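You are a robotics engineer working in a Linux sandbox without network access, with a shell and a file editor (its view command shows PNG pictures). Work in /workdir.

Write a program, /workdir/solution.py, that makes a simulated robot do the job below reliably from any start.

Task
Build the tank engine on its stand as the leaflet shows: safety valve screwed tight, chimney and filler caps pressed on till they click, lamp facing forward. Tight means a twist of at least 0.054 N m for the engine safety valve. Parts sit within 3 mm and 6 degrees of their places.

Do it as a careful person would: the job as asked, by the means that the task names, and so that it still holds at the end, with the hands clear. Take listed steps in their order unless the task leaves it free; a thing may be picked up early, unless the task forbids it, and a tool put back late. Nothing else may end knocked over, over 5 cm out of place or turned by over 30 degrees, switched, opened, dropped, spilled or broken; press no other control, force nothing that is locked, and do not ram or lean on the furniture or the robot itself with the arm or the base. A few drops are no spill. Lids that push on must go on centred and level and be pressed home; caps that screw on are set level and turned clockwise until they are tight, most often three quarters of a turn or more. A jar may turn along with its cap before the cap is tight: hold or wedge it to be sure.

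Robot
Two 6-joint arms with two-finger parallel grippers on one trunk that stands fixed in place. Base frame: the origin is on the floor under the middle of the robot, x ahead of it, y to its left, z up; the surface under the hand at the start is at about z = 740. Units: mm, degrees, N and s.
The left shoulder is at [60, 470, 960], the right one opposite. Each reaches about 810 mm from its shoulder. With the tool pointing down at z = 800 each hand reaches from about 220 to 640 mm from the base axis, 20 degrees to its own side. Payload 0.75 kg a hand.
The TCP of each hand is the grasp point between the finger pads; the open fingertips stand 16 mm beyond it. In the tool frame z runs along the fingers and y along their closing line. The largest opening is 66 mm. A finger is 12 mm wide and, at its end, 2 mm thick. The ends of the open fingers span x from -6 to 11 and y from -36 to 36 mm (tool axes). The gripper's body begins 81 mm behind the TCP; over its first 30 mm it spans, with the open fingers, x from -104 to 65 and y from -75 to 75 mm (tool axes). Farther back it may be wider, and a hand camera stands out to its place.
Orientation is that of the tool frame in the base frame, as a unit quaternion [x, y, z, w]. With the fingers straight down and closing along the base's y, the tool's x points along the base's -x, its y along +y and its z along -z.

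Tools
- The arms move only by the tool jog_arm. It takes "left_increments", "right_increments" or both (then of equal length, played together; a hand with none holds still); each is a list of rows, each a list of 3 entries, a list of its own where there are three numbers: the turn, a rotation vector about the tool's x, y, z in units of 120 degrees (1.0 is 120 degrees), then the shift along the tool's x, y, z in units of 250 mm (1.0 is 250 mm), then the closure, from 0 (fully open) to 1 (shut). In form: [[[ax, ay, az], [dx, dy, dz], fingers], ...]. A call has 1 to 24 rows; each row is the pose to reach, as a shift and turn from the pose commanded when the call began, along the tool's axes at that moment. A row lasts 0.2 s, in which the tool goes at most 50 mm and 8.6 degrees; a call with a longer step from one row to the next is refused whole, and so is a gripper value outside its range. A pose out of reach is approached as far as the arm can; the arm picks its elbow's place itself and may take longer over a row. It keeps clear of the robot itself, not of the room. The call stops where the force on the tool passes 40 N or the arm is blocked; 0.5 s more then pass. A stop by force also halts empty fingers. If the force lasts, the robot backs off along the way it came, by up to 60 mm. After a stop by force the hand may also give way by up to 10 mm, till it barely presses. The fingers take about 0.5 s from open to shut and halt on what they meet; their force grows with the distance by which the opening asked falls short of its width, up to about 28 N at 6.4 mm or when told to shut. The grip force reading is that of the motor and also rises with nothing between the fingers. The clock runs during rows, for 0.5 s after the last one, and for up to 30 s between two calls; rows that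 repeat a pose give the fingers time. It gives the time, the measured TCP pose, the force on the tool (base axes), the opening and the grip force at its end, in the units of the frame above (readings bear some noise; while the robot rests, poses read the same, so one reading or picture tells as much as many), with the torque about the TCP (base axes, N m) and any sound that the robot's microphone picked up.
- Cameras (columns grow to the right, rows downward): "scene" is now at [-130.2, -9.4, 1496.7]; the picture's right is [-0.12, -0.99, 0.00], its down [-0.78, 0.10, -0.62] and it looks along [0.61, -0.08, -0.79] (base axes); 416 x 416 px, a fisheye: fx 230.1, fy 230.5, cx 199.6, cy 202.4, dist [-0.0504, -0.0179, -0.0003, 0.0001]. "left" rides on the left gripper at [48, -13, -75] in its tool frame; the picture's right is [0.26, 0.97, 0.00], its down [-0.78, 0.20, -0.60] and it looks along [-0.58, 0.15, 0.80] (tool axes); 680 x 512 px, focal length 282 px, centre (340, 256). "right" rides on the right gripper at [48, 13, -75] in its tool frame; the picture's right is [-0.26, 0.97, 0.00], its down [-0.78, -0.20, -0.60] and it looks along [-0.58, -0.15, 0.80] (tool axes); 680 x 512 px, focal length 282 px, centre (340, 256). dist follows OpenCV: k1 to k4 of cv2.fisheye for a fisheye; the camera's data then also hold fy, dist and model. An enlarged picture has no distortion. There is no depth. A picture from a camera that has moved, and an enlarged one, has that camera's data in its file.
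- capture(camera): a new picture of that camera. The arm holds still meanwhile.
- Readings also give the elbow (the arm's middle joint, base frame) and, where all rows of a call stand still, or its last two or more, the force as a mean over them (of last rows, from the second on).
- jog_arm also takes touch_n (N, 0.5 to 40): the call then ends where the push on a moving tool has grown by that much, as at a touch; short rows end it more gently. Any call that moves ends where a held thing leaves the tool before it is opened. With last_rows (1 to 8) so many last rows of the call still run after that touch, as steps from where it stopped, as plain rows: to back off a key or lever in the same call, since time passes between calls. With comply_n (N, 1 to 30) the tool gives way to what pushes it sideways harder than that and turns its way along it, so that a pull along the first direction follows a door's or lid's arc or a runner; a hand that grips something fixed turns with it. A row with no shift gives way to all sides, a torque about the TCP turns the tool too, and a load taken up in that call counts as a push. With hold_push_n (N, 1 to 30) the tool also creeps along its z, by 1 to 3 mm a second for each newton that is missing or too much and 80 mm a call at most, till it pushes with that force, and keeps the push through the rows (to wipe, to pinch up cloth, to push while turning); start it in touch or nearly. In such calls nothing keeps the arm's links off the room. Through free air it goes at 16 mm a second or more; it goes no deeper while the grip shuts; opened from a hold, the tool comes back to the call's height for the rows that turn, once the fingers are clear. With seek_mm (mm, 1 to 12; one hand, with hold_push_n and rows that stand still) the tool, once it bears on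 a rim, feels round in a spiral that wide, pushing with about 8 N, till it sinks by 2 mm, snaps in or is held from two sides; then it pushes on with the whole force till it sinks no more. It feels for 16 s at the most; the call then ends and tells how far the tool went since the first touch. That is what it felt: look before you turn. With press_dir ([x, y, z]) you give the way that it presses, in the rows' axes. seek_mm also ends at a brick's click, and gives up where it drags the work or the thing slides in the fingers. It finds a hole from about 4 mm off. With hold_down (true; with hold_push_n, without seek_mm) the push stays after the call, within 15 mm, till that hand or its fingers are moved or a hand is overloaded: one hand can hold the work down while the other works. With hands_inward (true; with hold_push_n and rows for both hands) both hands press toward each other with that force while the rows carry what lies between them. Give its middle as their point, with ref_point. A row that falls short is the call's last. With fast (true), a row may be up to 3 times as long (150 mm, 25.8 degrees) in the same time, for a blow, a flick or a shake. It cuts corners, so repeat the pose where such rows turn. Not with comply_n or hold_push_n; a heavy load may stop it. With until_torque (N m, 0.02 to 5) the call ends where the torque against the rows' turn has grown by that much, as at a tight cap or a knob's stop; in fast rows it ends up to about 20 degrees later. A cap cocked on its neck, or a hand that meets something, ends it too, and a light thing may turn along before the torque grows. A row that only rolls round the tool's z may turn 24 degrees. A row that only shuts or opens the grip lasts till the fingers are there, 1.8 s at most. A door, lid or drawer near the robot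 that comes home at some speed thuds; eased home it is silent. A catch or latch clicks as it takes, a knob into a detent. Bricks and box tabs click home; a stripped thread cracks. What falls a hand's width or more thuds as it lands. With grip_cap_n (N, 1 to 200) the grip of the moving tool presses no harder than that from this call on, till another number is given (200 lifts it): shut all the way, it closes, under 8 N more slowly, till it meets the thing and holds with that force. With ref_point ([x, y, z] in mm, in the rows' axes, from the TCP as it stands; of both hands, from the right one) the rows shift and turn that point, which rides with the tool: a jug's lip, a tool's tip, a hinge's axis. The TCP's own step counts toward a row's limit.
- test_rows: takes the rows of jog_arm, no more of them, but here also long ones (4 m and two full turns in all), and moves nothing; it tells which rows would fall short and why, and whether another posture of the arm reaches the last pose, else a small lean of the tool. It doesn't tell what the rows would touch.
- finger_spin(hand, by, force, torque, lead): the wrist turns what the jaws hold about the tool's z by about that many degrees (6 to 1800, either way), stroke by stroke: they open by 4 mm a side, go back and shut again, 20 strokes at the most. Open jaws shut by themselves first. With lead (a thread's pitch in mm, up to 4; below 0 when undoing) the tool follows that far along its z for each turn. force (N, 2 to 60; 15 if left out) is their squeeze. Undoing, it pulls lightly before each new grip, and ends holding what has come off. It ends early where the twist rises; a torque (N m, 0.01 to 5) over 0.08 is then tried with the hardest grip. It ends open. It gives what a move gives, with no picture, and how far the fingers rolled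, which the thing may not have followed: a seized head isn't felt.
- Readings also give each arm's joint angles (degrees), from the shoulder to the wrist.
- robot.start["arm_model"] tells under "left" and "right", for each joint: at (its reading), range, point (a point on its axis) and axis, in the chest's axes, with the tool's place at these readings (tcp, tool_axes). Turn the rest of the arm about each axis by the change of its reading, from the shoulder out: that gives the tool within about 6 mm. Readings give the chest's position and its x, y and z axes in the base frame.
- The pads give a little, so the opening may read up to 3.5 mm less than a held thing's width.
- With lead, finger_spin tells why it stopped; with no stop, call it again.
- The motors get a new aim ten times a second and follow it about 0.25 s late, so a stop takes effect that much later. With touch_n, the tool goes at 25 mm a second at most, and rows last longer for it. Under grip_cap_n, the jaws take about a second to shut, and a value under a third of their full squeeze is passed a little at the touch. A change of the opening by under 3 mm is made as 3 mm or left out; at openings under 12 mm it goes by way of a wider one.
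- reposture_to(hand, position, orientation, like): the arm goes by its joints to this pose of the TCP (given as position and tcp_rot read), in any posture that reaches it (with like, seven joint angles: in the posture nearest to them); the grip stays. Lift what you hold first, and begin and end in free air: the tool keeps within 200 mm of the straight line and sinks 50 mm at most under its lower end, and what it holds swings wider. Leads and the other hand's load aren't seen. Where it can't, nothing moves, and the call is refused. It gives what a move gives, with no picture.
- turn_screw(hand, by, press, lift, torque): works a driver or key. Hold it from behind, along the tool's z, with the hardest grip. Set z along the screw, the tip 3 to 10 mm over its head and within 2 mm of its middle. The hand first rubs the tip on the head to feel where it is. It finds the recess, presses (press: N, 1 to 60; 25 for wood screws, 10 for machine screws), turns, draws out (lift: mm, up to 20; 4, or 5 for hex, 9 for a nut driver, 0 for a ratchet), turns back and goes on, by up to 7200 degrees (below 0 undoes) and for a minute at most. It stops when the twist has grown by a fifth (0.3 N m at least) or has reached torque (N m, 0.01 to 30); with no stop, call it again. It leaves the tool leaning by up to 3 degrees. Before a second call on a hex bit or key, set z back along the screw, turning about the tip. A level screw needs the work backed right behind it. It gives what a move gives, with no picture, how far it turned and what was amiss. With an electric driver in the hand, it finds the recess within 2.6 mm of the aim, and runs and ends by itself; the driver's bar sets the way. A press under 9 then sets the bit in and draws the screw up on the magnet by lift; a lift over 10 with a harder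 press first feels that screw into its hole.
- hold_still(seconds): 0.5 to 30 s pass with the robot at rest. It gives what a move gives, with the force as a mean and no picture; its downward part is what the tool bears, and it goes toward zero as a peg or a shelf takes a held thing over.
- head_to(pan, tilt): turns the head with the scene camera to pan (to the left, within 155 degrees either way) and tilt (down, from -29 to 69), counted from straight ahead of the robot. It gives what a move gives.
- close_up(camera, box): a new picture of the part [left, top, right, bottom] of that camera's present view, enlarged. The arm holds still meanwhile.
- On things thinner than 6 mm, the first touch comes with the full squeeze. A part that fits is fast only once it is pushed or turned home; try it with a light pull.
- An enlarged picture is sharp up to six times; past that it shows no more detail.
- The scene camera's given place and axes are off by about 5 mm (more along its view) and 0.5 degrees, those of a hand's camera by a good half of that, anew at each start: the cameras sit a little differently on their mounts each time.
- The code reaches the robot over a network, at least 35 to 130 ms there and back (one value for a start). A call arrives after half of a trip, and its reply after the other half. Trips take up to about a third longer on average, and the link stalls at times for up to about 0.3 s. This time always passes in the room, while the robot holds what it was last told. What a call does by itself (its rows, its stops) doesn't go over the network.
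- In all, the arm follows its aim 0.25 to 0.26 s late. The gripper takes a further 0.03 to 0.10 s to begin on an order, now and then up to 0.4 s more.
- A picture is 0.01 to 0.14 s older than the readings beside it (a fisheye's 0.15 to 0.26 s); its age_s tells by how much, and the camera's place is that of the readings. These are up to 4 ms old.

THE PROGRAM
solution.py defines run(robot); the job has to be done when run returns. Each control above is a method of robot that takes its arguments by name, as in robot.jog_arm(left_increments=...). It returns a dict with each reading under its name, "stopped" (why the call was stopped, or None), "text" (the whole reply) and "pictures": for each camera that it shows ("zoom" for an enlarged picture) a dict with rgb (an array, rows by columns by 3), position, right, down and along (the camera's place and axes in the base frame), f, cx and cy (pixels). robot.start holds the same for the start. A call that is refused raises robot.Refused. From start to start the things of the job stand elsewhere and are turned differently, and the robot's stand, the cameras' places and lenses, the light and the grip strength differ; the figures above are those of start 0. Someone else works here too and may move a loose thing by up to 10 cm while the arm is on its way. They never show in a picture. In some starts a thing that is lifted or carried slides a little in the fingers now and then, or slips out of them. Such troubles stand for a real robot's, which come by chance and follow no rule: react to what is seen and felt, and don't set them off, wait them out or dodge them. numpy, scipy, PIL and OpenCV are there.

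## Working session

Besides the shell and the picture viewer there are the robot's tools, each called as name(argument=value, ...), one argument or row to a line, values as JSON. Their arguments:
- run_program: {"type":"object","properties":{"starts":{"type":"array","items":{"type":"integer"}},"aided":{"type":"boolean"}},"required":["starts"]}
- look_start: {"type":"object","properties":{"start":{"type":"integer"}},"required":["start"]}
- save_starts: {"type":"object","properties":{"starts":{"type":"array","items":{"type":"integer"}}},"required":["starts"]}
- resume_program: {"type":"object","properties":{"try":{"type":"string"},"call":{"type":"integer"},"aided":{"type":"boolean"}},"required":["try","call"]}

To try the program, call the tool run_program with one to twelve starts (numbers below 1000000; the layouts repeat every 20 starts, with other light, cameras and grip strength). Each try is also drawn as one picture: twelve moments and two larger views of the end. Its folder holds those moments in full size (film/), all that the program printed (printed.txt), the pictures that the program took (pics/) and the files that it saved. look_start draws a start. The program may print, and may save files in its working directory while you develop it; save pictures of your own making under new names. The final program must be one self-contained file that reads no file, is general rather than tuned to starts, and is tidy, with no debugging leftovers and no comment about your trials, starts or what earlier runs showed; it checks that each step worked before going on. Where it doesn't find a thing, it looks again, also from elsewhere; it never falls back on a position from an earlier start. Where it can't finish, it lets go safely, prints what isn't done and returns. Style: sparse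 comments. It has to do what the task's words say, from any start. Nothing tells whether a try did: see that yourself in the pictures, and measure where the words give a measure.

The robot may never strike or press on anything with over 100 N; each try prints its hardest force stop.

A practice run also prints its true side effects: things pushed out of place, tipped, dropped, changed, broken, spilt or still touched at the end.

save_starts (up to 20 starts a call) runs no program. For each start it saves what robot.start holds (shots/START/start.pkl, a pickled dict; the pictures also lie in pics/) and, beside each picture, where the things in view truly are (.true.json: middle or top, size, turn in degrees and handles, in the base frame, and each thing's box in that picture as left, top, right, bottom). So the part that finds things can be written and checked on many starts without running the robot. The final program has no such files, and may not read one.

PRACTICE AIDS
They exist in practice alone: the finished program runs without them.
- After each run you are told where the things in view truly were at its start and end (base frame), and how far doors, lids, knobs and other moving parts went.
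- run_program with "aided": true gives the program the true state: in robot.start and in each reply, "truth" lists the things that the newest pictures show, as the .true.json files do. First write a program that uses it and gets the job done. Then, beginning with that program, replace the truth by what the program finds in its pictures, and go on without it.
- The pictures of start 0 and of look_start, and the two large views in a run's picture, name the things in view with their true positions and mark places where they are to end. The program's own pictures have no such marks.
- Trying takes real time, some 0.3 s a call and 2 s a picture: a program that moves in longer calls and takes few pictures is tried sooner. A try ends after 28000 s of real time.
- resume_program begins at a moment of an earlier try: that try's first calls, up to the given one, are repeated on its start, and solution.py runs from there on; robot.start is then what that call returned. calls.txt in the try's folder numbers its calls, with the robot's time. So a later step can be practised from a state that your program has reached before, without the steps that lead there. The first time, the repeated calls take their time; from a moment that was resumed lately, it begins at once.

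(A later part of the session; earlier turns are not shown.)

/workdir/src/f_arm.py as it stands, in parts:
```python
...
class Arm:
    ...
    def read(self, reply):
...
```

```bash
cd /workdir; wc -l src/*.py; cat src/e_search.py
```

```text
   144 src/a_base.py
   153 src/b_shape.py
   200 src/c_models.py
   315 src/d_vision.py
   331 src/e_search.py
   325 src/f_arm.py
   409 src/g_scene.py
   295 src/h_plan.py
   451 src/i_build.py
  2623 total
from d_vision import *


# ---------------------------------------------------------------- searching pictures for parts

HALF_TURN = about("z", 180)


def sphere(count):
    k = np.arange(count) + 0.5
    z = 1 - 2 * k / count
    return np.stack([np.sqrt(1 - z * z) * np.cos(2.399963 * k), np.sqrt(1 - z * z) * np.sin(2.399963 * k), z], 1)


SIGHTS = sphere(90)


@cache
def hull_corners(shape):
    return shape.corners[ConvexHull(shape.corners).vertices]


@cache
def centre_of_mass(shape):
    points = shape.low + (shape.high - shape.low) * RANDOM.random((20000, 3))
    return points[shape.depth(points, 1) < 0].mean(0)


@cache
def rests(shape):
    """Turns in which a shape can lie on a level top, and the height of its middle then."""
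    hull = ConvexHull(shape.corners)
    normals, drop = hull.equations[:, :3], -hull.equations[:, :3] @ centre_of_mass(shape) - hull.equations[:, 3]
    feet = centre_of_mass(shape) + normals * drop[:, None]
    downs = [-UP]
    for down in normals[(feet @ normals.T + hull.equations[:, 3]).max(1) < 0.05]:
        if angle(np.array(downs), down).min() > 9:
            downs.append(down)
    turns = np.array([swing(down, -UP) for down in downs])
    return turns, -(turns[:, 2] @ (hull_corners(shape) - shape.middle).T).min(1)


@cache
def faces_in_sight(shape, count=64):
    """From each of the SIGHTS, an even choice of the points that show, with area vectors and paints."""
    points, normals, piece, area = shape.skin(900)
    order = np.argsort(shape.paints[piece], kind="stable")
    found = []
    for sight in SIGHTS:
        i = order[normals[order] @ sight > 0.1]
        i = i[shape.cast(sight * 2e3, points[i])[0] > 0.9995]
        sums = np.cumsum(normals[i] @ sight)
        i = i[np.searchsorted(sums, (np.arange(count) + 0.5) / count * sums[-1])]
        vectors = normals[i] / (normals[i] @ sight)[:, None] * sums[-1] * area / count
        found.append((points[i] - shape.middle - 0.3 * normals[i], vectors, shape.paints[piece[i]]))
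    points, vectors, paints = zip(*found)
    return np.float32(points), np.float32(vectors), np.array(paints)


class Canvas:
    """A view as a raster that tells how deep the known things lie and how well they explain its colours."""

    def __init__(self, view, bodies, step):
        self.view, self.step = view, step
        width, height = (view.size / step).astype(int)
        self.uv = (np.stack(np.meshgrid(np.arange(width), np.arange(height)), -1).astype(np.float32) + 0.5) * step
        self.shades = shade(view.colours(self.uv, step * 0.8))
        self.depth = np.full((height, width), 1e4, np.float32)
        self.known = np.full((height, width), 0.7, np.float32)
        for body in (*bodies, *view.screens):
            self.add(body)

    def add(self, body):
        view = self.view
        uv = view.project(apply(body.T, hull_corners(body.shape))) / self.step
        (left, top), (right, bottom) = np.clip([uv.min(0) - 2, uv.max(0) + 3], 0, self.depth.shape[::-1]).astype(int)
        for row in range(top, bottom if right > left else top, 64):
            band = np.s_[row:min(row + 64, bottom), left:right]
            rays = view.rays(self.uv[band])
            hit, paint = (x.reshape(rays.shape[:2]) for x in first_hit(view.eye, view.eye + rays.reshape(-1, 3), [body]))
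            nearer = hit < self.depth[band]
            least = 1 if body in view.screens else 0.9 if body.kind == "leaflet" else 0.6 * (body.kind in KIT)
            known = np.maximum(PAINT_TABLE[paint, self.shades[band]], least) * nearer
            self.depth[band] = np.minimum(self.depth[band], hit)
            rim = cv2.dilate(known.astype(np.float32), np.ones((3, 3), np.uint8))
            self.known[band] = np.where(nearer, known, np.maximum(self.known[band], rim))

    def score(self, shape, R, middles):
        """For many poses of a shape: the area that it newly explains, less the area that it gets wrong."""
        T = self.view.camera.T
        sights = np.einsum("nji,nj->ni", R, unit(T[:3, 3] - middles))
        points, vectors, paints = (x[np.argmax(sights @ SIGHTS.T, 1)] for x in faces_in_sight(shape))
        c = points @ np.float32(np.swapaxes(R, 1, 2) @ T[:3, :3]) + np.float32((middles - T[:3, 3]) @ T[:3, :3])[:, None]
        u, v = ((c[..., k] / c[..., 2] * (self.view.f / self.step) + self.view.centre[k] / self.step).astype(int)
                for k in range(2))
        height, width = self.depth.shape
        cell = np.clip(v, 0, height - 1) * width + np.clip(u, 0, width - 1)
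        shown = (u >= 0) & (u < width) & (v >= 0) & (v < height) & (self.depth.ravel()[cell] > norm(c) - 12)
        gain = PAINT_TABLE[paints, self.shades.ravel()[cell]] - self.known.ravel()[cell] - 0.15
        return np.sum(np.where(shown, gain, -0.05) * np.maximum(vectors @ np.float32(sights)[..., None], 0)[..., 0], 1)

    def seeds(self, shape, level, allowed, count):
        """Places at a level where most of a shape's colours are unexplained."""
        view = self.view
        share = np.bincount(faces_in_sight(shape)[2].ravel()) / faces_in_sight(shape)[2].size
        gain = np.maximum(PAINT_TABLE[np.flatnonzero(share > 0.08)].max(0)[self.shades] - self.known, 0) ** 2
        size = max(shape.radius * view.f / self.step / np.median(self.depth[self.depth < 1e4]), 3)
        gain = cv2.blur(cv2.blur(gain, (int(size), int(size))), (int(size), int(size)))
        peaks = np.argwhere((gain == cv2.dilate(gain, np.ones((int(size),) * 2, np.uint8))) & (gain > 0.01))
        peaks = peaks[np.argsort(-gain[tuple(peaks.T)])]
        rays = view.rays(self.uv[tuple(peaks.T)])
        places = view.eye + rays * ((level - view.eye[2]) / np.minimum(rays[:, 2], -1e-3))[:, None]
        return places[allowed(places)][:count]

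    def poses_near(self, shape, seed, level, count=3000):
        """The best poses, in different turns, of a shape that lies near the ray through a seed."""
        turns, heights = rests(shape)
        k = RANDOM.integers(len(turns), size=count) * (RANDOM.random(count) < 0.65)
        R = about("z", RANDOM.uniform(0, 360, count)) @ turns[k]
        R[::10] = Rotation.random(len(R[::10]), random_state=RANDOM).as_matrix()
        ray = unit(seed - self.view.eye)
        middles = seed + ray * ((level + heights[k] - seed[2]) / ray[2])[:, None]
        middles[:, :2] += RANDOM.normal(0, 0.22 * shape.radius, (count, 2))
        best = self.distinct(R, self.score(shape, R, middles), 24, 25)
        R, middles = R[best], middles[best]
        for spread in (1, 0.7, 0.5, 0.35, 0.2):
            noise = RANDOM.normal(0, spread, (len(R), 40, 6)) * (np.arange(40) > 0)[:, None]
            R = rot(noise[..., :3] * [6, 6, 16]) @ R[:, None]
            middles = middles[:, None] + noise[..., 3:] * np.array([0.13, 0.13, 0]) * shape.radius
            scores = self.score(shape, R.reshape(-1, 3, 3), middles.reshape(-1, 3)).reshape(len(R), -1)
            best = np.arange(len(R)), scores.argmax(1)
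            R, middles, scores = R[best], middles[best], scores[best]
        return [(scores[i], frame(R[i], middles[i] - R[i] @ shape.middle)) for i in np.argsort(-scores)]

    @staticmethod
    def distinct(R, scores, count, apart):
        order, chosen = np.argsort(-scores)[:600], []
        while len(order) and len(chosen) < count:
            chosen.append(order[0])
            order = order[np.sum(R[order] * R[order[0]], (1, 2)) < 1 + 2 * np.cos(np.radians(apart))]
        return chosen


def gap_below(body, grounds):
    """How far a body stands off what it could lie on; an upright valve's stub may be in a hole."""
    points = np.vstack([body.shape.skin(1500)[0], hull_corners(body.shape)])
    if body.kind == "valve" and body.T[2, 2] > 0.9:
        points = points[points[:, 2] > -0.2]
    return min(ground.shape.depth(apply(inv(ground.T) @ body.T, points), 60).min() for ground in grounds)


def set_down(body, eye, grounds):
    """Slides a body along the line of sight till it touches the ground: the last of them, if it only grazes the others then."""
    ray, start = unit(body.middle - eye), body.T
    for tops, steps in ((grounds[-1:], 2), (grounds, 4)):
        body.T = start
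        for _ in range(steps):
            body.T = shift(ray * np.clip(gap_below(body, tops) / -ray[2], -25, 25)) @ body.T
        if abs(gap_below(body, grounds)) < 2.5:
            break


def alike(kind, A, B, distance, turn):
    """Whether two poses of a part are near each other, but for its symmetry."""
    middle = SHAPES[kind].middle
    return norm(apply(A, middle) - apply(B, middle)) < distance and norm(misturn(kind, A, B)) < turn


def misturn(kind, A, B):
    """The least turn from pose A to one that looks like B."""
    return rotvec(nearest_twin(kind, B, A)[:3, :3] @ A[:3, :3].T)


def nearest_twin(kind, T, near):
    """Of the poses of a part that its symmetry makes the same as T, the one most like near."""
    twins = T @ symmetries(kind, 360)
    return twins[np.argmax(np.sum(twins[:, :3, :3] * near[:3, :3], (1, 2)))]


@cache
def symmetries(kind, steps):
    spins = np.arange(steps) * 360 / steps
    if kind == "wheelset":
        return frame(np.vstack([about("y", spins), HALF_TURN @ about("y", spins)]))
    return frame(about("z", spins if kind in ROUND else [0, 180] if kind in TWO_WAY else [0]))


def look_alikes(body):
    """Other turns of a part about its middle that have nearly the same outline."""
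    turns = [about("x", 180)] if body.kind == "lamp" else [HALF_TURN, about("x", 180), about("y", 180)]
    if body.kind in ("smokebox", "boiler", "toolbox"):
        turns += [about("z" if body.kind == "smokebox" else "x", a) for a in (90, 270)]
    poses = [body.T]
    others = [body.T @ turned(np.eye(4), R, body.shape.middle) for R in turns]
    for T in others + [turned(body.T, swing(body.T[:3, 2], UP), body.middle)]:
        if not any(alike(body.kind, T, other, 5, 10) for other in poses):
            poses.append(T)
    return poses[1:]


def likelihood(body, others):
    """A share to add to the evidence for a pose: less where it would fall over or is upside down, more where it is upright."""
    points = apply(body.T, np.vstack([body.shape.skin(1500)[0], hull_corners(body.shape)]))
    near = [other for other in others if norm(other.middle - body.middle) < other.shape.radius + body.shape.radius]
    feet = points[sum(other.shape.depth(apply(inv(other.T), points), 4) < 2 for other in near) > np.zeros(len(points)), :2]
    feet -= apply(body.T, centre_of_mass(body.shape))[:2]
    overhang = -(feet @ about("z", np.arange(0, 360, 15))[:, :2, 0].T).max(0).min() if len(feet) else 10
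    upright = np.trunc(body.T[2, 2] / 0.99) * (body.kind != "wheelset")
    return 0.1 * upright - np.clip(0.03 * (overhang - 1), 0, 0.25)


def spin(views, body, others, span, step):
    """Turns a part about its own axis to where it matches best."""
    angles = np.arange(-span, span + 1, step)
    poses = body.T @ frame(about("z", angles))
    totals = np.array([evidence(views, body.at(T), others).total for T in poses])
    totals -= np.minimum(np.abs(angles) / 8, 5) + 20 * (poses[:, 2, 0] < -0.6) * (body.carrier is None)
    near = np.abs(angles - angles[totals.argmax()]) < min(1.5 * step, 8)
    body.T = body.T @ frame(about("z", np.average(angles[near], weights=np.exp((totals[near] - totals.max()) / 2))))


def polish(view, body, others, grounds):
    """Fits a part to a view, lying flat on any grounds if it nearly does; returns the evidence for it, and the part."""
    for reaches in ((0.07 * body.shape.radius + 2.5, 2.5), (2, 1.2)):
        ups = rests(body.shape)[0][:, 2] @ body.T[:3, :3].T
        up = ups[np.argmax(ups[:, 2])]
        flat = bool(grounds) and angle(up, UP) < (12 if reaches[0] > 2 else 3)
        if flat:
            body.T = turned(body.T, swing(up, UP), body.middle)
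        if grounds:
            set_down(body, view.eye, grounds)
        across = swing(UP, unit(body.middle - view.eye))
        fit([view], [body], {body: block_diag(leeway([4, 4, 1], 1, across)[:3, :3], np.diag([9, 9, 64]) * (1 if flat else 3))},
            others, reaches, 120)
        if body.kind == "lamp":
            spin([view], body, others, *((180, 20) if reaches[0] > 2 else (16, 4)))
    found = evidence([view], body, others)
    return found._replace(total=found.total + min(abs(found.total), 150) * likelihood(body, others)), body


def ranked(found):
    """The distinct ones of some finds, the likeliest first."""
    best = []
    for proof, body in sorted(found, key=lambda f: -f[0].total):
        if not any(alike(body.kind, body.T, other.T, 5, 15) for _, other in best):
            best.append((proof, body))
    return best


def search(canvas, kind, others, grounds, level, allowed, seeds=5):
    """The likeliest poses in a picture of a part that lies near a level, each with the evidence for it."""
    shape = SHAPES[kind]
    poses = [pose for seed in canvas.seeds(shape, level + 0.4 * min(shape.high - shape.low), allowed, seeds)
             for pose in canvas.poses_near(shape, seed, level)]
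    poses.sort(key=lambda pose: -pose[0])
    tried, found = [], []
    for score, T in poses:
        crowded = sum(norm(T[:3, 3] - t[:3, 3]) < 2 * shape.radius for t in tried) > 4
        if len(tried) < 9 and score > 0.4 * max(poses[0][0], 0) and not crowded and not any(alike(kind, T, t, 10, 25) for t in tried):
            tried.append(T)
            found.append(polish(canvas.view, Body(kind, shape, T), others, grounds))
    if found:
        found += [polish(canvas.view, Body(kind, shape, T), others, grounds) for T in look_alikes(ranked(found)[0][1])]
    return ranked(found)


def mosaic(tiles, camera, f, low, high):
    """Enlarged pictures of one camera, joined on the part of its image plane from low to high."""
    size = np.ceil((high - low) * f).astype(int)
    rgb, best = np.empty((size[1], size[0], 3), np.uint8), np.zeros(size[::-1], np.uint8)
    rgb[:] = TABLE_RGB
    whole = View(rgb, f, -low * f, camera)
    for tile in tiles:
        corners = np.array([(0, 0), (1, 0), (1, 1), (0, 1)]) * tile.size
        H = cv2.getPerspectiveTransform(np.float32(corners - 0.5), np.float32(whole.project(whole.eye + tile.rays(corners)) - 0.5))
        inside = np.minimum.outer(*[np.minimum(np.arange(n), np.arange(n)[::-1]) for n in tile.size[::-1]])
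        inside = cv2.warpPerspective(np.uint8(np.minimum(inside, 255)), H, size)
        better = inside > np.maximum(best, 1)
        rgb[better], best[better] = cv2.warpPerspective(tile.levels[0], H, size, flags=cv2.INTER_CUBIC)[better], inside[better]
    return whole


def find_bench(view, level):
    """The board with its stand; the camera's colours and its tilt are set by them."""
    camera = view.camera
    grid = np.stack(np.meshgrid(np.arange(150, 950, 4.0), np.arange(-800, 800, 4.0), level, indexing="ij"), -1)[:, :, 0]
    uv = view.project(grid)
    rgb = view.colours(uv, 4)
    tones = tone(rgb)
    wood = view.holds(uv) & (np.abs(tones[..., 1] - 0.24) < 0.2) & (np.abs(tones[..., 2] - 0.58) < 0.25) & (tones[..., 0] > 4.6)
    if wood.sum() < 500:
        return None
    camera.balance *= TABLE_RGB / np.median(rgb[wood], 0)
    shades = shade(view.colours(uv, 4))
    board, slate = (np.float32(PAINT_TABLE[paint][shades] * view.holds(uv)) for paint in (BOARD, SLATE))
    points, normals, piece, _ = SHAPES["bench"].skin(3000)
    points, piece = points[normals[:, 2] > 0.9], piece[normals[:, 2] > 0.9]
    found = []
    for yaw in (*range(75, 106, 3), *range(255, 286, 3)):
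        cells = np.round((points @ about("z", yaw).T)[:, :2] / 4).astype(int) + 110
        total = 0
        for chance, paint, weight in ((board, BOARD, 1), (slate, SLATE, 3)):
            kernel = np.zeros((221, 221), np.float32)
            np.add.at(kernel, tuple(cells[SHAPES["bench"].paints[piece] == paint].T), weight)
            total = total + cv2.filter2D(chance, -1, kernel, borderType=cv2.BORDER_CONSTANT)
        found.append((total.max(), frame(about("z", yaw), grid.reshape(-1, 3)[total.argmax()])))
    bench = Body("bench", SHAPES["bench"], max(found, key=lambda f: f[0])[1])
    fit([view], [bench], {bench: leeway([20, 20, 0.01], [0.01, 0.01, 3])}, reaches=(25, 12), count=400)
    fit([view], [bench], {bench: leeway([20, 20, 2], [0.01, 0.01, 1]), camera: leeway(5, 0.5)},
        reaches=(8, 4, 2, 1, 1), count=900)
    balance_by_board(view, bench, [])
    return bench if evidence([view], bench, []).match > 0.5 else None


def balance_by_board(view, bench, others):
    points, _, piece, _ = bench.shape.skin(3000)
    points = apply(bench.T, points[(piece == 0) & (points[:, 2] > -0.1)])
    uv = view.project(points)
    uv = uv[view.holds(uv) & in_sight(view.eye, points, [bench, *others, *view.screens])]
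    if len(uv) > 30:
        view.camera.balance *= BOARD_RGB / np.median(view.colours(uv[:, None], 3)[:, 0], 0)


def find_leaflet(canvas, bench):
    shape, count = SHAPES["leaflet"], 6000
    T = bench.T @ frame(about("z", RANDOM.normal(-90, 10, count)), RANDOM.normal([0, -210, -9], [60, 40, 0], (count, 3)))
    best = np.argsort(-canvas.score(shape, T[:, :3, :3], T[:, :3, :3] @ shape.middle + T[:, :3, 3]))[:6]
    found = [Body("leaflet", shape, pose) for pose in T[best]]
    for leaflet in found:
        fit([canvas.view], [leaflet], {leaflet: leeway([20, 20, 0.01], [0.01, 0.01, 5])}, reaches=(30, 15, 6, 3))
    return max(found, key=lambda leaflet: evidence([canvas.view], leaflet, [bench]).total)
```

```bash
cd /workdir; cat src/g_scene.py; cat /tmp/t4.py; cat /tmp/t5.py; cat /tmp/t3.py
```

```text
from f_arm import *


# ---------------------------------------------------------------- room for the hand

def hand_skin():
    """Points of a shut hand, how far each goes with half the opening, and the radius that covers the gaps between them."""
    (tip, root), points, radii = SHAPES["finger"].corners[:16].reshape(2, 8, 3)[:, ::2], [], []
    for share in (0, 0.04, 0.09, 0.15, 0.22, 0.3, 0.39, 0.49, 0.6, 0.72, 0.85, 1):
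        a, b, c, d = tip + share * (root - tip)
        points += [between(a, c, 4), between(c, d, 1 + int(3 * share)), between(d, b, 4), between(b, a, 1 + int(3 * share))]
        radii += [1.5 * share] * sum(map(len, points[-4:]))
    knuckle = SHAPES["finger"].skin(120)[0]
    points = np.vstack(points + [knuckle[knuckle[:, 2] < -42]])
    radii = np.r_[radii, np.full(len(points) - len(radii), 4)]
    body, normals = SHAPES["palm"].skin(420)[:2]
    body = np.vstack([body[normals[:, 2] > -0.5], SHAPES["palm"].corners])
    return (np.vstack([points, points * [1, -1, 1], body]), np.repeat([1, -1, 0], [len(points), len(points), len(body)]),
            np.r_[radii, radii, np.full(len(body), 5)])


HAND_POINTS, HAND_SIDES, HAND_RADII = hand_skin()


def hand_points(T, opening):
    """For each tool pose and opening, the points of the hand."""
    R = T[:, :3, :3]
    apart = (R[:, :, 1] * np.reshape(opening, (-1, 1)) / 2)[:, None] * HAND_SIDES[:, None]
    return HAND_POINTS @ np.swapaxes(R, 1, 2) + apart + T[:, None, :3, 3]


def gaps(points, radii, bodies, within=16.0):
    """For each set of balls, how far it stays from the bodies."""
    points, least, reach = np.ascontiguousarray(np.moveaxis(points, -1, 0), np.float32), np.full(len(points), within), within + 5
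    low, high = points.min(2).T, points.max(2).T
    for body in sorted(bodies, key=lambda body: norm(body.middle - points[:, :, 0].sum(1) / max(len(least), 1))):
        corners = np.float32(apply(body.T, hull_corners(body.shape)))
        a, b = corners.min(0) - reach, corners.max(0) + reach
        near = np.flatnonzero(np.all((low < b) & (high > a), 1) & (least > -3))
        x, y, z = points[:, near]
        sets, nth = np.nonzero((z < b[2]) & (x > a[0]) & (x < b[0]) & (y > a[1]) & (y < b[1]))
        depth = body.shape.depth(apply(inv(body.T), points[:, near[sets], nth].T), reach)
        np.minimum.at(least, near[sets], depth - (0 if body.kind in ("table", "board") else radii[nth]))
    return least


def hand_gaps(T, opening, bodies, within=16.0):
    opening = np.broadcast_to(opening, len(T))
    return np.concatenate([np.zeros(0)] + [gaps(hand_points(T[i:i + 200], opening[i:i + 200]), HAND_RADII, bodies, within)
                                           for i in range(0, len(T), 200)])


def part_points(shape, T):
    points = np.vstack([shape.skin(500)[0], hull_corners(shape)[::1 + len(hull_corners(shape)) // 60]])
    return points @ np.swapaxes(T[:, :3, :3], 1, 2) + T[:, None, :3, 3]


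def part_gaps(shape, T, bodies, within=16.0):
    points = part_points(shape, T)
    return gaps(points, np.zeros(points.shape[1]), bodies, within)


# ---------------------------------------------------------------- what is where

SURE, LIKELY = 0.7, 0.56
PAD = np.array([2.8, 0, 12.5])
FLAT_SIDED = ("toolbox", "tank", "bunker")


def doubtful(part):
    return part.carrier is None and len(part.sights) < (3 if part.rivals else 1)


def put_in_doubt(part):
    part.rivals, part.sights = [(0, inv(part.T) @ T) for T in [part.T] + look_alikes(part)], part.sights[-1:]


class Scene:
    """The things on the table and the arms among them.

    A loose part has the sights along which a hand has seen it, and rivals: other poses that it may have, in its own
    frame, each with the evidence that it lacks."""

    def __init__(self, robot):
        self.robot, self.arms = robot, [Arm(robot, hand) for hand in HANDS]
        self.bench = self.table = self.leaflet = self.head = self.last_loss = None
        self.floors, self.loose, self.built = [], [], []

    def things(self, *but):
        """All that can hide something."""
        return [body for body in (self.bench, self.table, self.leaflet, *self.built, *self.loose) if body not in but]

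    def obstacles(self, *but):
        held = [arm.load for arm in self.arms]
        return [body for body in (*self.floors, self.leaflet, *self.built, *self.loose) if body not in (*but, *held)]

    def missing(self):
        kinds = [part.kind for part in self.loose + self.built]
        return [kind for kind, count in KIT.items() for _ in range(count - kinds.count(kind))]

    def forget(self, part):
        self.loose.remove(part)
        self.last_loss = part.middle

    def over_engine(self, places):
        x, y, z = apply(inv(self.bench.T), places).T
        return (np.abs(x) < 130) & (np.abs(y) < 50) & (z > 40)

    def behind_engine(self, places):
        x, y, _ = np.moveaxis(apply(inv(self.bench.T), places), -1, 0)
        return (np.abs(x) < 230) & (y < -30)

    def grounds(self, part):
        """What a part lies on, where that is known."""
        return [] if self.built and self.over_engine(part.middle) else [self.bench, self.table]

    # ---- moving about

    def room(self, arm, T):
        """How far a hand and its load stay from all else at some poses."""
        gap = hand_gaps(T, max(arm.opening, arm.width), self.obstacles())
        return np.minimum(gap, part_gaps(arm.load.shape, T @ arm.load.local, self.obstacles())) if arm.load else gap

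    def route(self, arm, goal):
        """A joint path to a pose: up, across at the lowest level that is free, and down."""
        start = arm.pose(arm.intent)
        across = arm.pose(np.vstack([arm.intent, between(arm.intent, arm.joints(goal), 40)]))
        lowest = hand_points(across, OPEN)[..., 2].min(1)
        if arm.load:
            lowest = np.minimum(lowest, part_points(arm.load.shape, across @ arm.load.local)[..., 2].min(1))
        needed = np.repeat(np.insert(np.minimum(self.room(arm, across[[0, -1]]), 4), 1, 13.5) - 1.5, [6, 21, 6])
        found = []
        for slant in (0, 1):
            for level in self.bench.T[2, 3] + np.array([25, 50, 80, 110, 150, 190, 230, 290]):
                ways = UP + slant * across[:, :3, 2] * [1, 1, 0] / np.minimum(across[:, 2:3, 2], -0.7)
                raised = frame(p=np.maximum(level - lowest, 0)[:, None] * ways) @ across
                poses = np.vstack([straight(start, raised[0], 12), raised, straight(raised[-1], goal, 12)])
                reach = np.interp(np.arange(65), [0, 12, 52, 64], [603, 594, 594, 603])
                path = np.clip(arm.joints(arm.within_reach(poses, reach)), Q_LOW - 8, Q_HIGH + 4)
                found.append(((self.room(arm, arm.pose(path[::2])) - needed).min(), path))
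                if found[-1][0] > 0:
                    return path
        spare, path = max(found, key=lambda f: f[0])
        if spare < -3:
            raise Setback("there is no free way for the hand")
        return path

    def relieve(self, arm):
        """Lifts a load that is too much for the shoulder by the elbow, and swings it inward before the shoulder follows."""
        hand, q = arm.hand, arm.intent
        R, wrist = forward(hand, q)[:3, :3], chain(hand, np.r_[q[:2], min(q[2], 23), q[3:]])[2][3]
        turns = RANDOM.normal(0, 1, (600, 3)) * np.linspace(0, 40, 600)[:, None]
        swung = joints_for(hand, frame(rot(turns) @ R, wrist) @ shift(0, 0, WRIST))
        cost = norm(turns) / 40 + 4 * np.maximum(overload(hand, swung, arm.payload), 0) + np.abs(swung - q).max(1) / 100
        cost[joint_room(swung + [0, -5, 20, 0, 0, 0]) < 0] += 100
        paths = [np.vstack([between(swung[0], swung[i], 8), between(swung[i], swung[i] + [0, -20, 22, 0, 0, 0], 8)])
                 for i in np.argsort(cost)[:60]]
        wanted = min(self.room(arm, arm.pose(swung[:1]))[0], 12) - 2
        path = max(paths, key=lambda path: min(self.room(arm, arm.pose(path)).min(), wanted))
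        arm.follow(between(q, swung[0], 8), pace=8)
        arm.follow(path, pace=20)

    def lift(self, arm, goal):
        if arm.overloaded:
            self.relieve(arm)
        else:
            arm.move(goal, pace=8)

    def steady(self, arm):
        """Has an arm that was stopped rise clear and get in step again."""
        if not arm.in_step:
            if self.bench and not arm.overloaded:
                arm.slide(arm.short_of(arm.within_reach(shift(0, 0, 45) @ arm.tool.T, 596), PAD), pace=10)
            arm.get_in_step()

    def park(self, arm):
        self.steady(arm)
        q = joints_for(arm.hand, frame(DOWN, SHOULDER[arm.hand] * [1, 1.15, 1] + [280, 0, 70]))
        if norm(q - arm.q) > 8:
            arm.follow(self.route(arm, arm.pose(q)) if self.bench else between(arm.intent, q, 40))

    def travel(self, arm, goal):
        self.park(next(other for other in self.arms if other is not arm))
        self.steady(arm)
        if arm.overloaded:
            self.relieve(arm)
        arm.follow(self.route(arm, arm.within_reach(goal, 600)))

    def peer(self, aim, distance=140, toward=None, arms=None, count=4000):
        """Takes a hand, and returns it, to where its camera sees a body well: along a direction or else aslant and anew."""
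        points = apply(aim.T, aim.shape.skin(40)[0]) if aim.shape else aim.middle[None]
        distance += 1.2 * aim.shape.radius if aim.shape else 0
        R = about("z", RANDOM.uniform(0, 360, count)) @ rot(RANDOM.normal(0, 21, (count, 3)) * [1, 1, 0]) @ DOWN
        away = RANDOM.uniform(1, 2.2, count)
        rays = unit(RANDOM.uniform([-0.3, -0.6, 1], [0.3, -0.3, 1], (count, 3))) * distance * away[:, None]
        found = []
        for arm in arms or self.arms:
            T = frame(R, aim.middle - np.einsum("nij,nj->ni", R, apply(arm.camera.local, rays)))
            q, eyes = arm.joints(T), (T @ arm.camera.local)[:, :3, 3]
            sights = aim.middle - eyes
            cost = np.abs(q - arm.q).max(1) / 60 + 2 * away + np.where(joint_room(q) > 6, 0, np.inf)
            cost += np.abs(angle(sights, -UP) - 38) / 12 if toward is None else angle(sights, toward) / 8
            for seen in aim.sights[-3:]:
                cost += 5 * np.maximum(1 - angle(sights, seen) / 50, 0)
            best = np.argsort(cost)[:200]
            best = best[np.isfinite(cost[best]) & (hand_gaps(T[best], arm.opening, self.obstacles(), 25.0) > 20)]
            found += [(cost[i] - 6 * in_sight(eyes[i], points, self.things(aim), 5).mean(), arm, T[i]) for i in best[:30]]
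        if not found:
            raise Setback(f"no hand gets a view of the {aim.kind}")
        _, arm, goal = min(found, key=lambda f: f[0])
        self.travel(arm, goal)
        return arm

    # ---- the head's camera

    def overview(self):
        """The whole table, joined from enlarged pictures, with the arms out of the way."""
        for arm in self.arms:
            self.park(arm)
        if self.head is None:
            self.robot.head_to(pan=0, tilt=50)
        picture = self.robot.capture(camera="scene")["pictures"]["scene"]
        given = Camera(pose_of(picture))
        area = np.stack(np.meshgrid(np.arange(230, 830, 20), np.arange(-690, 600, 20), [740, 830]), -1).reshape(-1, 3)
        flat = apply(inv(given.T), area)
        flat = flat[:, :2] / flat[:, 2:]
        slant = np.arctan(norm(flat))
        bent = slant * np.polyval([*picture.get("dist", [])[::-1], 1], slant ** 2)
        pixels = unit(flat) * bent[:, None] * picture["f"] + [picture["cx"], picture["cy"]]
        tiles = []
        for cell in np.unique((pixels - pixels.min(0)) // 64, axis=0):
            corner = np.clip(pixels.min(0) + 64 * cell - 3, 0, np.array(picture["rgb"].shape[1::-1]) - 70).astype(int)
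            zoom = self.robot.close_up(camera="scene", box=[*corner.tolist(), *(corner + 70).tolist()])["pictures"]["zoom"]
            tiles.append(view_of(zoom, Camera(pose_of(zoom))))
        view = mosaic(tiles, given, 1100, flat.min(0), flat.max(0))
        view.screens = [Body("shroud", SHAPES["shroud"], arm.tool.T) for arm in self.arms]
        view.camera = self.head = self.head or given
        return view

    def find_fixtures(self):
        for _ in range(3):
            self.head = None
            view = self.overview()
            self.bench = find_bench(view, 749)
            if self.bench:
                self.table = Body("table", SHAPES["table"], self.bench.T)
                self.floors = [self.table] + [Body(kind, SHAPES[kind], self.bench.T) for kind in ("board", "fixtures")]
                self.floors.append(Body("platform", SHAPES["platform"], np.eye(4)))
                self.leaflet = find_leaflet(Canvas(view, [self.bench, self.table], 4), self.bench)
                return view
        raise Setback("the stand isn't in sight")

    def search(self, canvas, kind, others, centre, reach):
        """The likeliest poses of a part within reach of a centre, on the table or on the engine."""
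        def on_table(places):
            x, y, _ = apply(inv(self.bench.T), places).T
            return (norm(places - centre) < reach) & (np.abs(x) < 630) & (y < 250) & (y > -420)

        def on_engine(places):
            return (norm(places - centre) < reach) & self.over_engine(places)

        level = self.bench.T[2, 3]
        found = search(canvas, kind, others, [self.bench, self.table], level - 4, on_table)
        for height in (61, 90, 119) if len(self.built) > 2 else ():
            found += search(canvas, kind, others, [], level + height, on_engine, 2)
        return ranked(found)

    def find_parts(self, view, step, reach=np.inf):
        """Searches a picture for the parts whose places aren't known; returns those that it finds."""
        canvas, count = Canvas(view, self.things(), step), len(self.loose)
        for kind in self.missing():
            found = self.search(canvas, kind, self.things(), view.eye, reach)
            if found and found[0][0].match > LIKELY and found[0][0].share > 0.55 and found[0][0].total > 0:
                part = found[0][1]
                poses = [other.T for _, other in found[1:4] if norm(other.middle - part.middle) < 25] + look_alikes(part)
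                part.rivals = [(0, inv(part.T) @ T) for T in poses]
                self.loose.append(part)
                canvas.add(part)
        return self.loose[count:]

    # ---- the hands' cameras

    def look(self, arm, fingers=False):
        """A picture from a hand, whose true pose is then learnt from the bench and the engine in it."""
        view = arm.view()
        if fingers:
            arm.find_fingers(view)
        self.locate(arm, view)
        return view.frozen()

    def locate(self, arm, view):
        tool, spread = arm.tool, arm.doubt()
        blur = np.sqrt(np.trace(spread[:3, :3])) + 3 * np.sqrt(np.trace(spread[3:, 3:]))
        marks = [self.bench] + [part for part in self.built if part.shape.radius > 40]
        free = {tool: spread} | {part: leeway(0.3, 0.2) for part in marks if part.kind == "chassis"}
        start, others = {body: body.local for body in free}, self.things(*marks)
        if blur > 6:
            large, found = marks + [part for part in self.loose if part.shape.radius > 25], []
            for attempt in range(10):
                tool.local = start[tool]
                nudge(tool, 0.8 * bool(attempt) * RANDOM.multivariate_normal(np.zeros(6), spread))
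                fit([view], large, {tool: 4 * spread}, (), np.geomspace(1.5 * blur, 2.5, 4), 100, start)
                found.append((edge_support([view], large, []), tool.local))
                if found[-1][0] > 0.66:
                    break
            tool.local = max(found, key=lambda f: f[0])[1]
            spreads = fit([view], marks, free, others, (4, 2, 1.2), 400, start)
        else:
            spreads = fit([view], marks, free, others, (3 + 1.5 * blur, 2, 1.2), 400, start, guesses=400)
        if edge_support([view], marks, others) > 0.5:
            arm.learn(spreads[tool])
            balance_by_board(view, self.bench, self.things(self.bench))
        else:
            for body, local in start.items():
                body.local = local

    def calibrate(self, arm):
        """Learns an arm's errors from views of the bench, and its camera's place from its fingers in them."""
        side = np.sign(SHOULDER[arm.hand][1])
        middle = self.bench.T[:3, 3] + [-40, 0, 0]
        for opening, out, toward in ((50, 230, (1, -0.5, -1.6)), (28, 120, (0, -1, -1.3)), (12, 200, (0.5, 0.6, -1.6))):
            arm.opening, spot = opening, shift(middle + [0, side * (out + max(0, -side * middle[1])), 0])
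            with suppress(Setback):
                self.look(self.peer(Body("bench", None, spot), 240, np.multiply(toward, [1, side, 1]), [arm]), fingers=True)

    def confirm(self, arm, view, part):
        """Fits a loose part to a hand's view, weighing its rivals and, if it matches badly, all around; False if it's gone."""
        others, near = self.things(part), arm.close_up(view, part)

        def weigh(handicap, T):
            proof, body = polish(near, part.at(T), others, self.grounds(part.at(T)))
            return proof._replace(total=proof.total - handicap), body

        found = ranked([weigh(handicap, part.T @ D) for handicap, D in [(0, np.eye(4))] + part.rivals])
        if found[0][0].match < SURE:
            canvas = Canvas(view, others, 1 if part.shape.radius < 30 else 2)
            wider = self.search(canvas, part.kind, others, part.middle, 130 + part.shape.radius)
            if wider and wider[0][0].match > 0.5:
                fresh = wider[0][1]
                near = arm.close_up(view, fresh) if norm(fresh.middle - part.middle) > 6 else near
                found = ranked(found + [weigh(6, T) for T in [body.T for _, body in wider[:3]] + look_alikes(fresh)])
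        proof, best = found[0]
        stayed = alike(part.kind, best.T, part.T, 5, 10)
        if proof.match < (0.45 if stayed and part.sights else LIKELY):
            self.forget(part)
            return False
        part.T = nearest_twin(part.kind, best.T, part.T)
        part.sights = part.sights[0 if stayed else -1:] + [best.middle - view.eye]
        part.rivals = [(proof.total - other.total, inv(part.T) @ body.T) for other, body in found[1:4]
                       if proof.total - other.total < np.clip(0.15 * proof.total, 12, 40) and norm(body.middle - best.middle) < 25]
        return True

    def inspect(self, arm, aim):
        """Looks with a hand at its aim, at the other parts in doubt that show well, and for missing ones."""
        view = self.look(arm)
        for part in list(self.loose):
            sight = part.middle - view.eye
            telling = norm(sight) < 230 + 3 * part.shape.radius and all(angle(sight, seen) > 25 for seen in part.sights)
            if part is aim or doubtful(part) and telling and view.shows(part, self.things(part)) > 0.8:
                self.confirm(arm, view, part)
        for part in self.find_parts(view, 1, 450) if self.missing() else ():
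            self.confirm(arm, view, part)

    def survey(self, kinds):
        """Has a near look at each part in doubt, and at all the table while one of some kinds is missing."""
        spots = list(apply(self.bench.T, [(x * s, y, 0) for y, s in ((-130, 1), (110, -1)) for x in range(-480, 481, 240)]))
        if self.last_loss is not None:
            spots = sorted(spots + [self.last_loss] * 2, key=lambda spot: norm(spot - self.last_loss))
        spots, seen = [Body("table", None, shift(spot)) for spot in spots], []
        spots = spots[:2] + [None] + spots[2:]
        for _ in range(60):
            parts, wanting = [part for part in self.loose if doubtful(part)], set(kinds) & set(self.missing())
            if not parts and not (wanting and spots):
                break
            aim = max(parts, key=lambda part: part.middle[1]) if parts else spots.pop(0)
            if aim is None:
                self.find_parts(self.overview(), 2)
                continue
            try:
                aim.sights = aim.sights if parts else seen[-1:]
                arm = self.peer(aim, 140 if parts else 220)
                seen.append(aim.middle - arm.camera.middle)
                self.inspect(arm, aim)
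            except Setback:
                aim.sights.append(-UP)

    def look_at_load(self, arm):
        """Learns how the held part sits in the fingers; False if that is other than thought, or can't be made out."""
        part, view = arm.load, self.look(arm)
        near, others, axes, start = arm.close_up(view, part), self.things(part), arm.tool.T[:3, :3], part.T
        skew, pad = 0.25 if part.kind in FLAT_SIDED else 1.5, apply(arm.tool.T, PAD)
        fit([near], [part], {part: leeway([1, 0.5, 1], [skew, 4, skew], axes)}, others, (3, 1.5, 1))
        total, match, _ = np.max([evidence([near], part.at(T), others) for T in (start, part.T)], 0)
        turns = (0, -12, 12, -28, 28, -45, 45, -65, 65, -90, 90)[:0 if match > SURE else 5 if match > 0.4 else None]
        tries = [(part.T @ D, 0) for _, D in part.rivals]
        tries += [(shift(0, 0, -slide) @ turned(start, rot(turn * axes[:, 1]), pad), match + 0.05) for turn in turns for slide in (0, 6)]
        total += np.clip(0.1 * total, 10, 40)
        for T, needed in tries:
            other = part.at(T)
            fit([near], [other], {other: leeway([3, 0.7, 3], [skew, 10, skew], axes)}, others, (7, 3.5, 2, 1), 150)
            proof = evidence([near], other, others)
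            if proof.total > total and proof.match > max(needed, LIKELY):
                part.T, part.rivals, total, match = other.T, [], proof.total, proof.match
        if part.kind == "lamp":
            spin([near], part, others, 180, 20)
            spin([near], part, others, 12, 2)
            back = rotvec((inv(part.T) @ start)[:3, :3])[2]
            part.T = part.T @ frame(about("z", back * (abs(back) < 10)))
        return alike(part.kind, part.T, start, 3, 7) and (match > 0.4 or part.shape.radius < 25)
import sys; sys.path.insert(0,'/workdir/dev')
from replay import *
ims=[]
for n,B,arm,view in looks(36,64):
    if n in(46,59,93,75,70,86):
        S=B.scene; ims.append(draw(view,[S.leaflet,S.table],[],count=400)[:,:,::-1]); print(S.leaflet.T.round(2)) if n==46 else 0
        uv=view.project(np.array([[555,-531,747.]]))[0]; ims[-1]=np.ascontiguousarray(ims[-1]); cv2.circle(ims[-1],tuple(int(x) for x in uv*ims[-1].shape[1]/680),25,(0,0,255),1)
    if n>93: break
ims=[cv2.resize(i,(680,512)) for i in ims]
cv2.imwrite('/workdir/v/a.png',np.vstack([np.hstack(ims[:3]),np.hstack(ims[3:6])]))
import sys; sys.path.insert(0,'/workdir/dev')
from replay import *
def truth(s):
    for f in glob.glob('/workdir/shots/%d/**/*scene*.true.json'%(s%20),recursive=True):
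        t=json.load(open(f)); t=t['things'] if isinstance(t,dict) else t
        L=[x for x in t if x['name']=='leaflet']; St=[x for x in t if 'stand' in x['name']]
        if L and St: return L[0],St[0]
if __name__=='__main__':
  print(truth(4))
  for d in sorted(glob.glob('/workdir/runs/03[46]_start*')):
    s=int(d.split('start')[1]); B=restore(sorted(glob.glob(d+'/s/*_look.pkl'))[0]); S=B.scene; t=truth(s)
    if t: print(s,'true rel',(np.array(t[0]['centre'])-t[1]['centre']).round()[:2],t[0]['yaw'],'est-true',(S.leaflet.T[:2,3]-S.bench.T[:2,3]-(np.array(t[0]['centre'])-t[1]['centre'])[:2]).round(),'%.1f'%heading(S.leaflet.T))
import sys; sys.path.insert(0,'/workdir/dev')
from replay import *
tr=np.array([555,-531,747.])
for n,B,arm,view in looks(36,64):
    if n>150: break
    S=B.scene; S.loose=[p for p in S.loose if p.kind!='lamp']; uv=view.project(tr[None])
    vis=view.holds(uv)[0] and in_sight(view.eye,tr[None]+[0,0,5],S.things()+view.screens,3)[0]
    if n<45: continue
    S.missing=lambda:['lamp']
    f=S.find_parts(view.frozen(),1,450); print(n,'visible',vis,round(norm(view.eye-tr)),[(p.middle.round(),round(evidence([view],p,S.things(p)).match,2)) for p in f],flush=True)
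```

```bash
cd /workdir; grep -n -A14 "def leaflet" src/c_models.py; grep -n "leaflet\|\"table\"" src/c_models.py; ls shots | head -30; ls shots/4 shots/4/pics; cat dev/replay.py; python3 -c "
import json,glob
f=glob.glob('/workdir/shots/4/**/*scene*.true.json',recursive=True); print(f); print(open(f[0]).read()[:1500])"
```

```text
38:def leaflet():
39-    return [(prism([(0, 0), (150, 274), (210, 0)], -210.5, 210.5), PAPER)]
40-
41-
42-def wheelset():
43-    pieces = [(lathe([(3.5, -20.0), (3.5, 20.0)], axis="y", sides=12), STEEL)]
44-    for s in SIDES:
45-        pieces += [(lathe([(21.0, s * 20.0), (21.0, s * 21.3)], axis="y", sides=36), STEEL),
46-                   (lathe([(19.0, s * 21.3), (19.0, s * 28.4)], axis="y", sides=36), STEEL),
47-                   (lathe([(15.9, s * 28.4), (15.9, s * 28.4 + s / 5)], axis="y"), SPOKES)]
48-    return pieces
49-
50-
51-def chassis():
52-    pieces = [(box(36.0, 120.0, -46.0, 46.0, -2.8, 0), BLACK), (box(-120.0, -26.0, -46.0, 46.0, -2.8, 0), BLACK)]
38:def leaflet():
189:          "bench": bench, "table": table, "leaflet": leaflet, "finger": finger, "palm": palm,
0
1
10
11
12
13
14
15
16
17
18
19
2
3
4
5
6
7
8
9
shots/4:
pics
start.pkl

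shots/4/pics:
000_left.json
000_left.png
000_left.true.json
000_right.json
000_right.png
000_right.true.json
000_scene.json
000_scene.png
000_scene.true.json
from hook import *
import re
def rundir(r,s): return glob.glob('/workdir/runs/%03d_start%s'%(int(r),s))[0]
@cache
def picmap(d):
    F=sorted((f for f in glob.glob(d+'/pics/*.json') if not os.path.basename(f).startswith('000') and 'true' not in f),key=lambda f:int(os.path.basename(f).split('_')[0]))
    N=[int(l.split()[0]) for l in open(d+'/calls.txt') if 'capture' in l or 'close_up' in l]
    return dict(zip(N[::-1],F[::-1]))
def picture(d,n):
    f=picmap(d)[n]; p=json.load(open(f)); p['rgb']=cv2.imread(f[:-4]+'png')[:,:,::-1].copy(); p['name']=f.split('_')[-1][:-5]; return p
def looks(r,s):
    d=rundir(r,s)
    for f in sorted(glob.glob(d+'/s/*_look.pkl')):
        n=int(os.path.basename(f)[:4]); B=restore(f); p=picture(d,n); arm=B.scene.arms[HANDS.index(p['name'])]; arm.picture=p
        yield n,B,arm,view_of(p,arm.camera,arm.fingers)
def zoomed(d,n,arm):
    z=picture(d,n); c=Camera(frame((inv(pose_of(arm.picture))@pose_of(z))[:3,:3]),arm.camera); c.balance=arm.camera.balance; return view_of(z,c,arm.fingers)
['/workdir/shots/4/pics/000_scene.true.json']
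{"time_s": 0.0, "things": [{"name": "wheelset", "centre": [351.0, 159.0, 770.0], "size": [42.0, 57.0, 42.0], "yaw": -145.0, "tilt": 0, "foot_top_z": [749.0, 791.0], "box": [80, 207, 96, 225]}, {"name": "wheelset", "centre": [484.0, 224.0, 770.0], "size": [42.0, 57.0, 42.0], "yaw": 176.0, "tilt": 0, "foot_top_z": [749.0, 791.0], "box": [60, 190, 75, 205]}, {"name": "engine chassis", "centre": [313.0, -116.0, 770.0], "size": [260.0, 92.0, 42.0], "yaw": 97.0, "tilt": 0, "foot_top_z": [749.0, 791.0], "box": [120, 164, 189, 219]}, {"name": "side tank", "centre": [468.0, 81.0, 767.0], "size": [105.0, 21.0, 36.0], "yaw": -171.0, "tilt": 0, "foot_top_z": [749.0, 785.0], "box": [89, 174, 106, 197]}, {"name": "side tank", "centre": [375.0, 249.0, 767.0], "size": [105.0, 21.0, 36.0], "yaw": -167.0, "tilt": 0, "foot_top_z": [749.0, 785.0], "box": [61, 211, 77, 235]}, {"name": "smokebox", "centre": [624.0, 25.0, 765.0], "size": [41.0, 48.0, 71.0], "yaw": -83.0, "tilt": 77, "foot_top_z": [734.0, 797.0], "box": [95, 148, 105, 163]}, {"name": "engine boiler", "centre": [585.0, 233.0, 779.0], "size": [114.0, 42.0, 67.0], "yaw": -15.0, "tilt": 6, "foot_top_z": [740.0, 818.0], "box": [55, 167, 69, 195]}, {"name": "gas tank", "centre": [509.0, -487.0, 773.0], "size": [26.0, 26.0, 49.0], "yaw": -82.0, "tilt": 0, "foot_top_z": [749.0, 798.0], "box": [209, 119, 214, 129]}, {"name": "engine cab", "centre": [713.0, -422.0, 782.0], "size": [45.0, 88.0, 84.0], "yaw": 37.0, "tilt": 0, "foot_top_z": [740
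```

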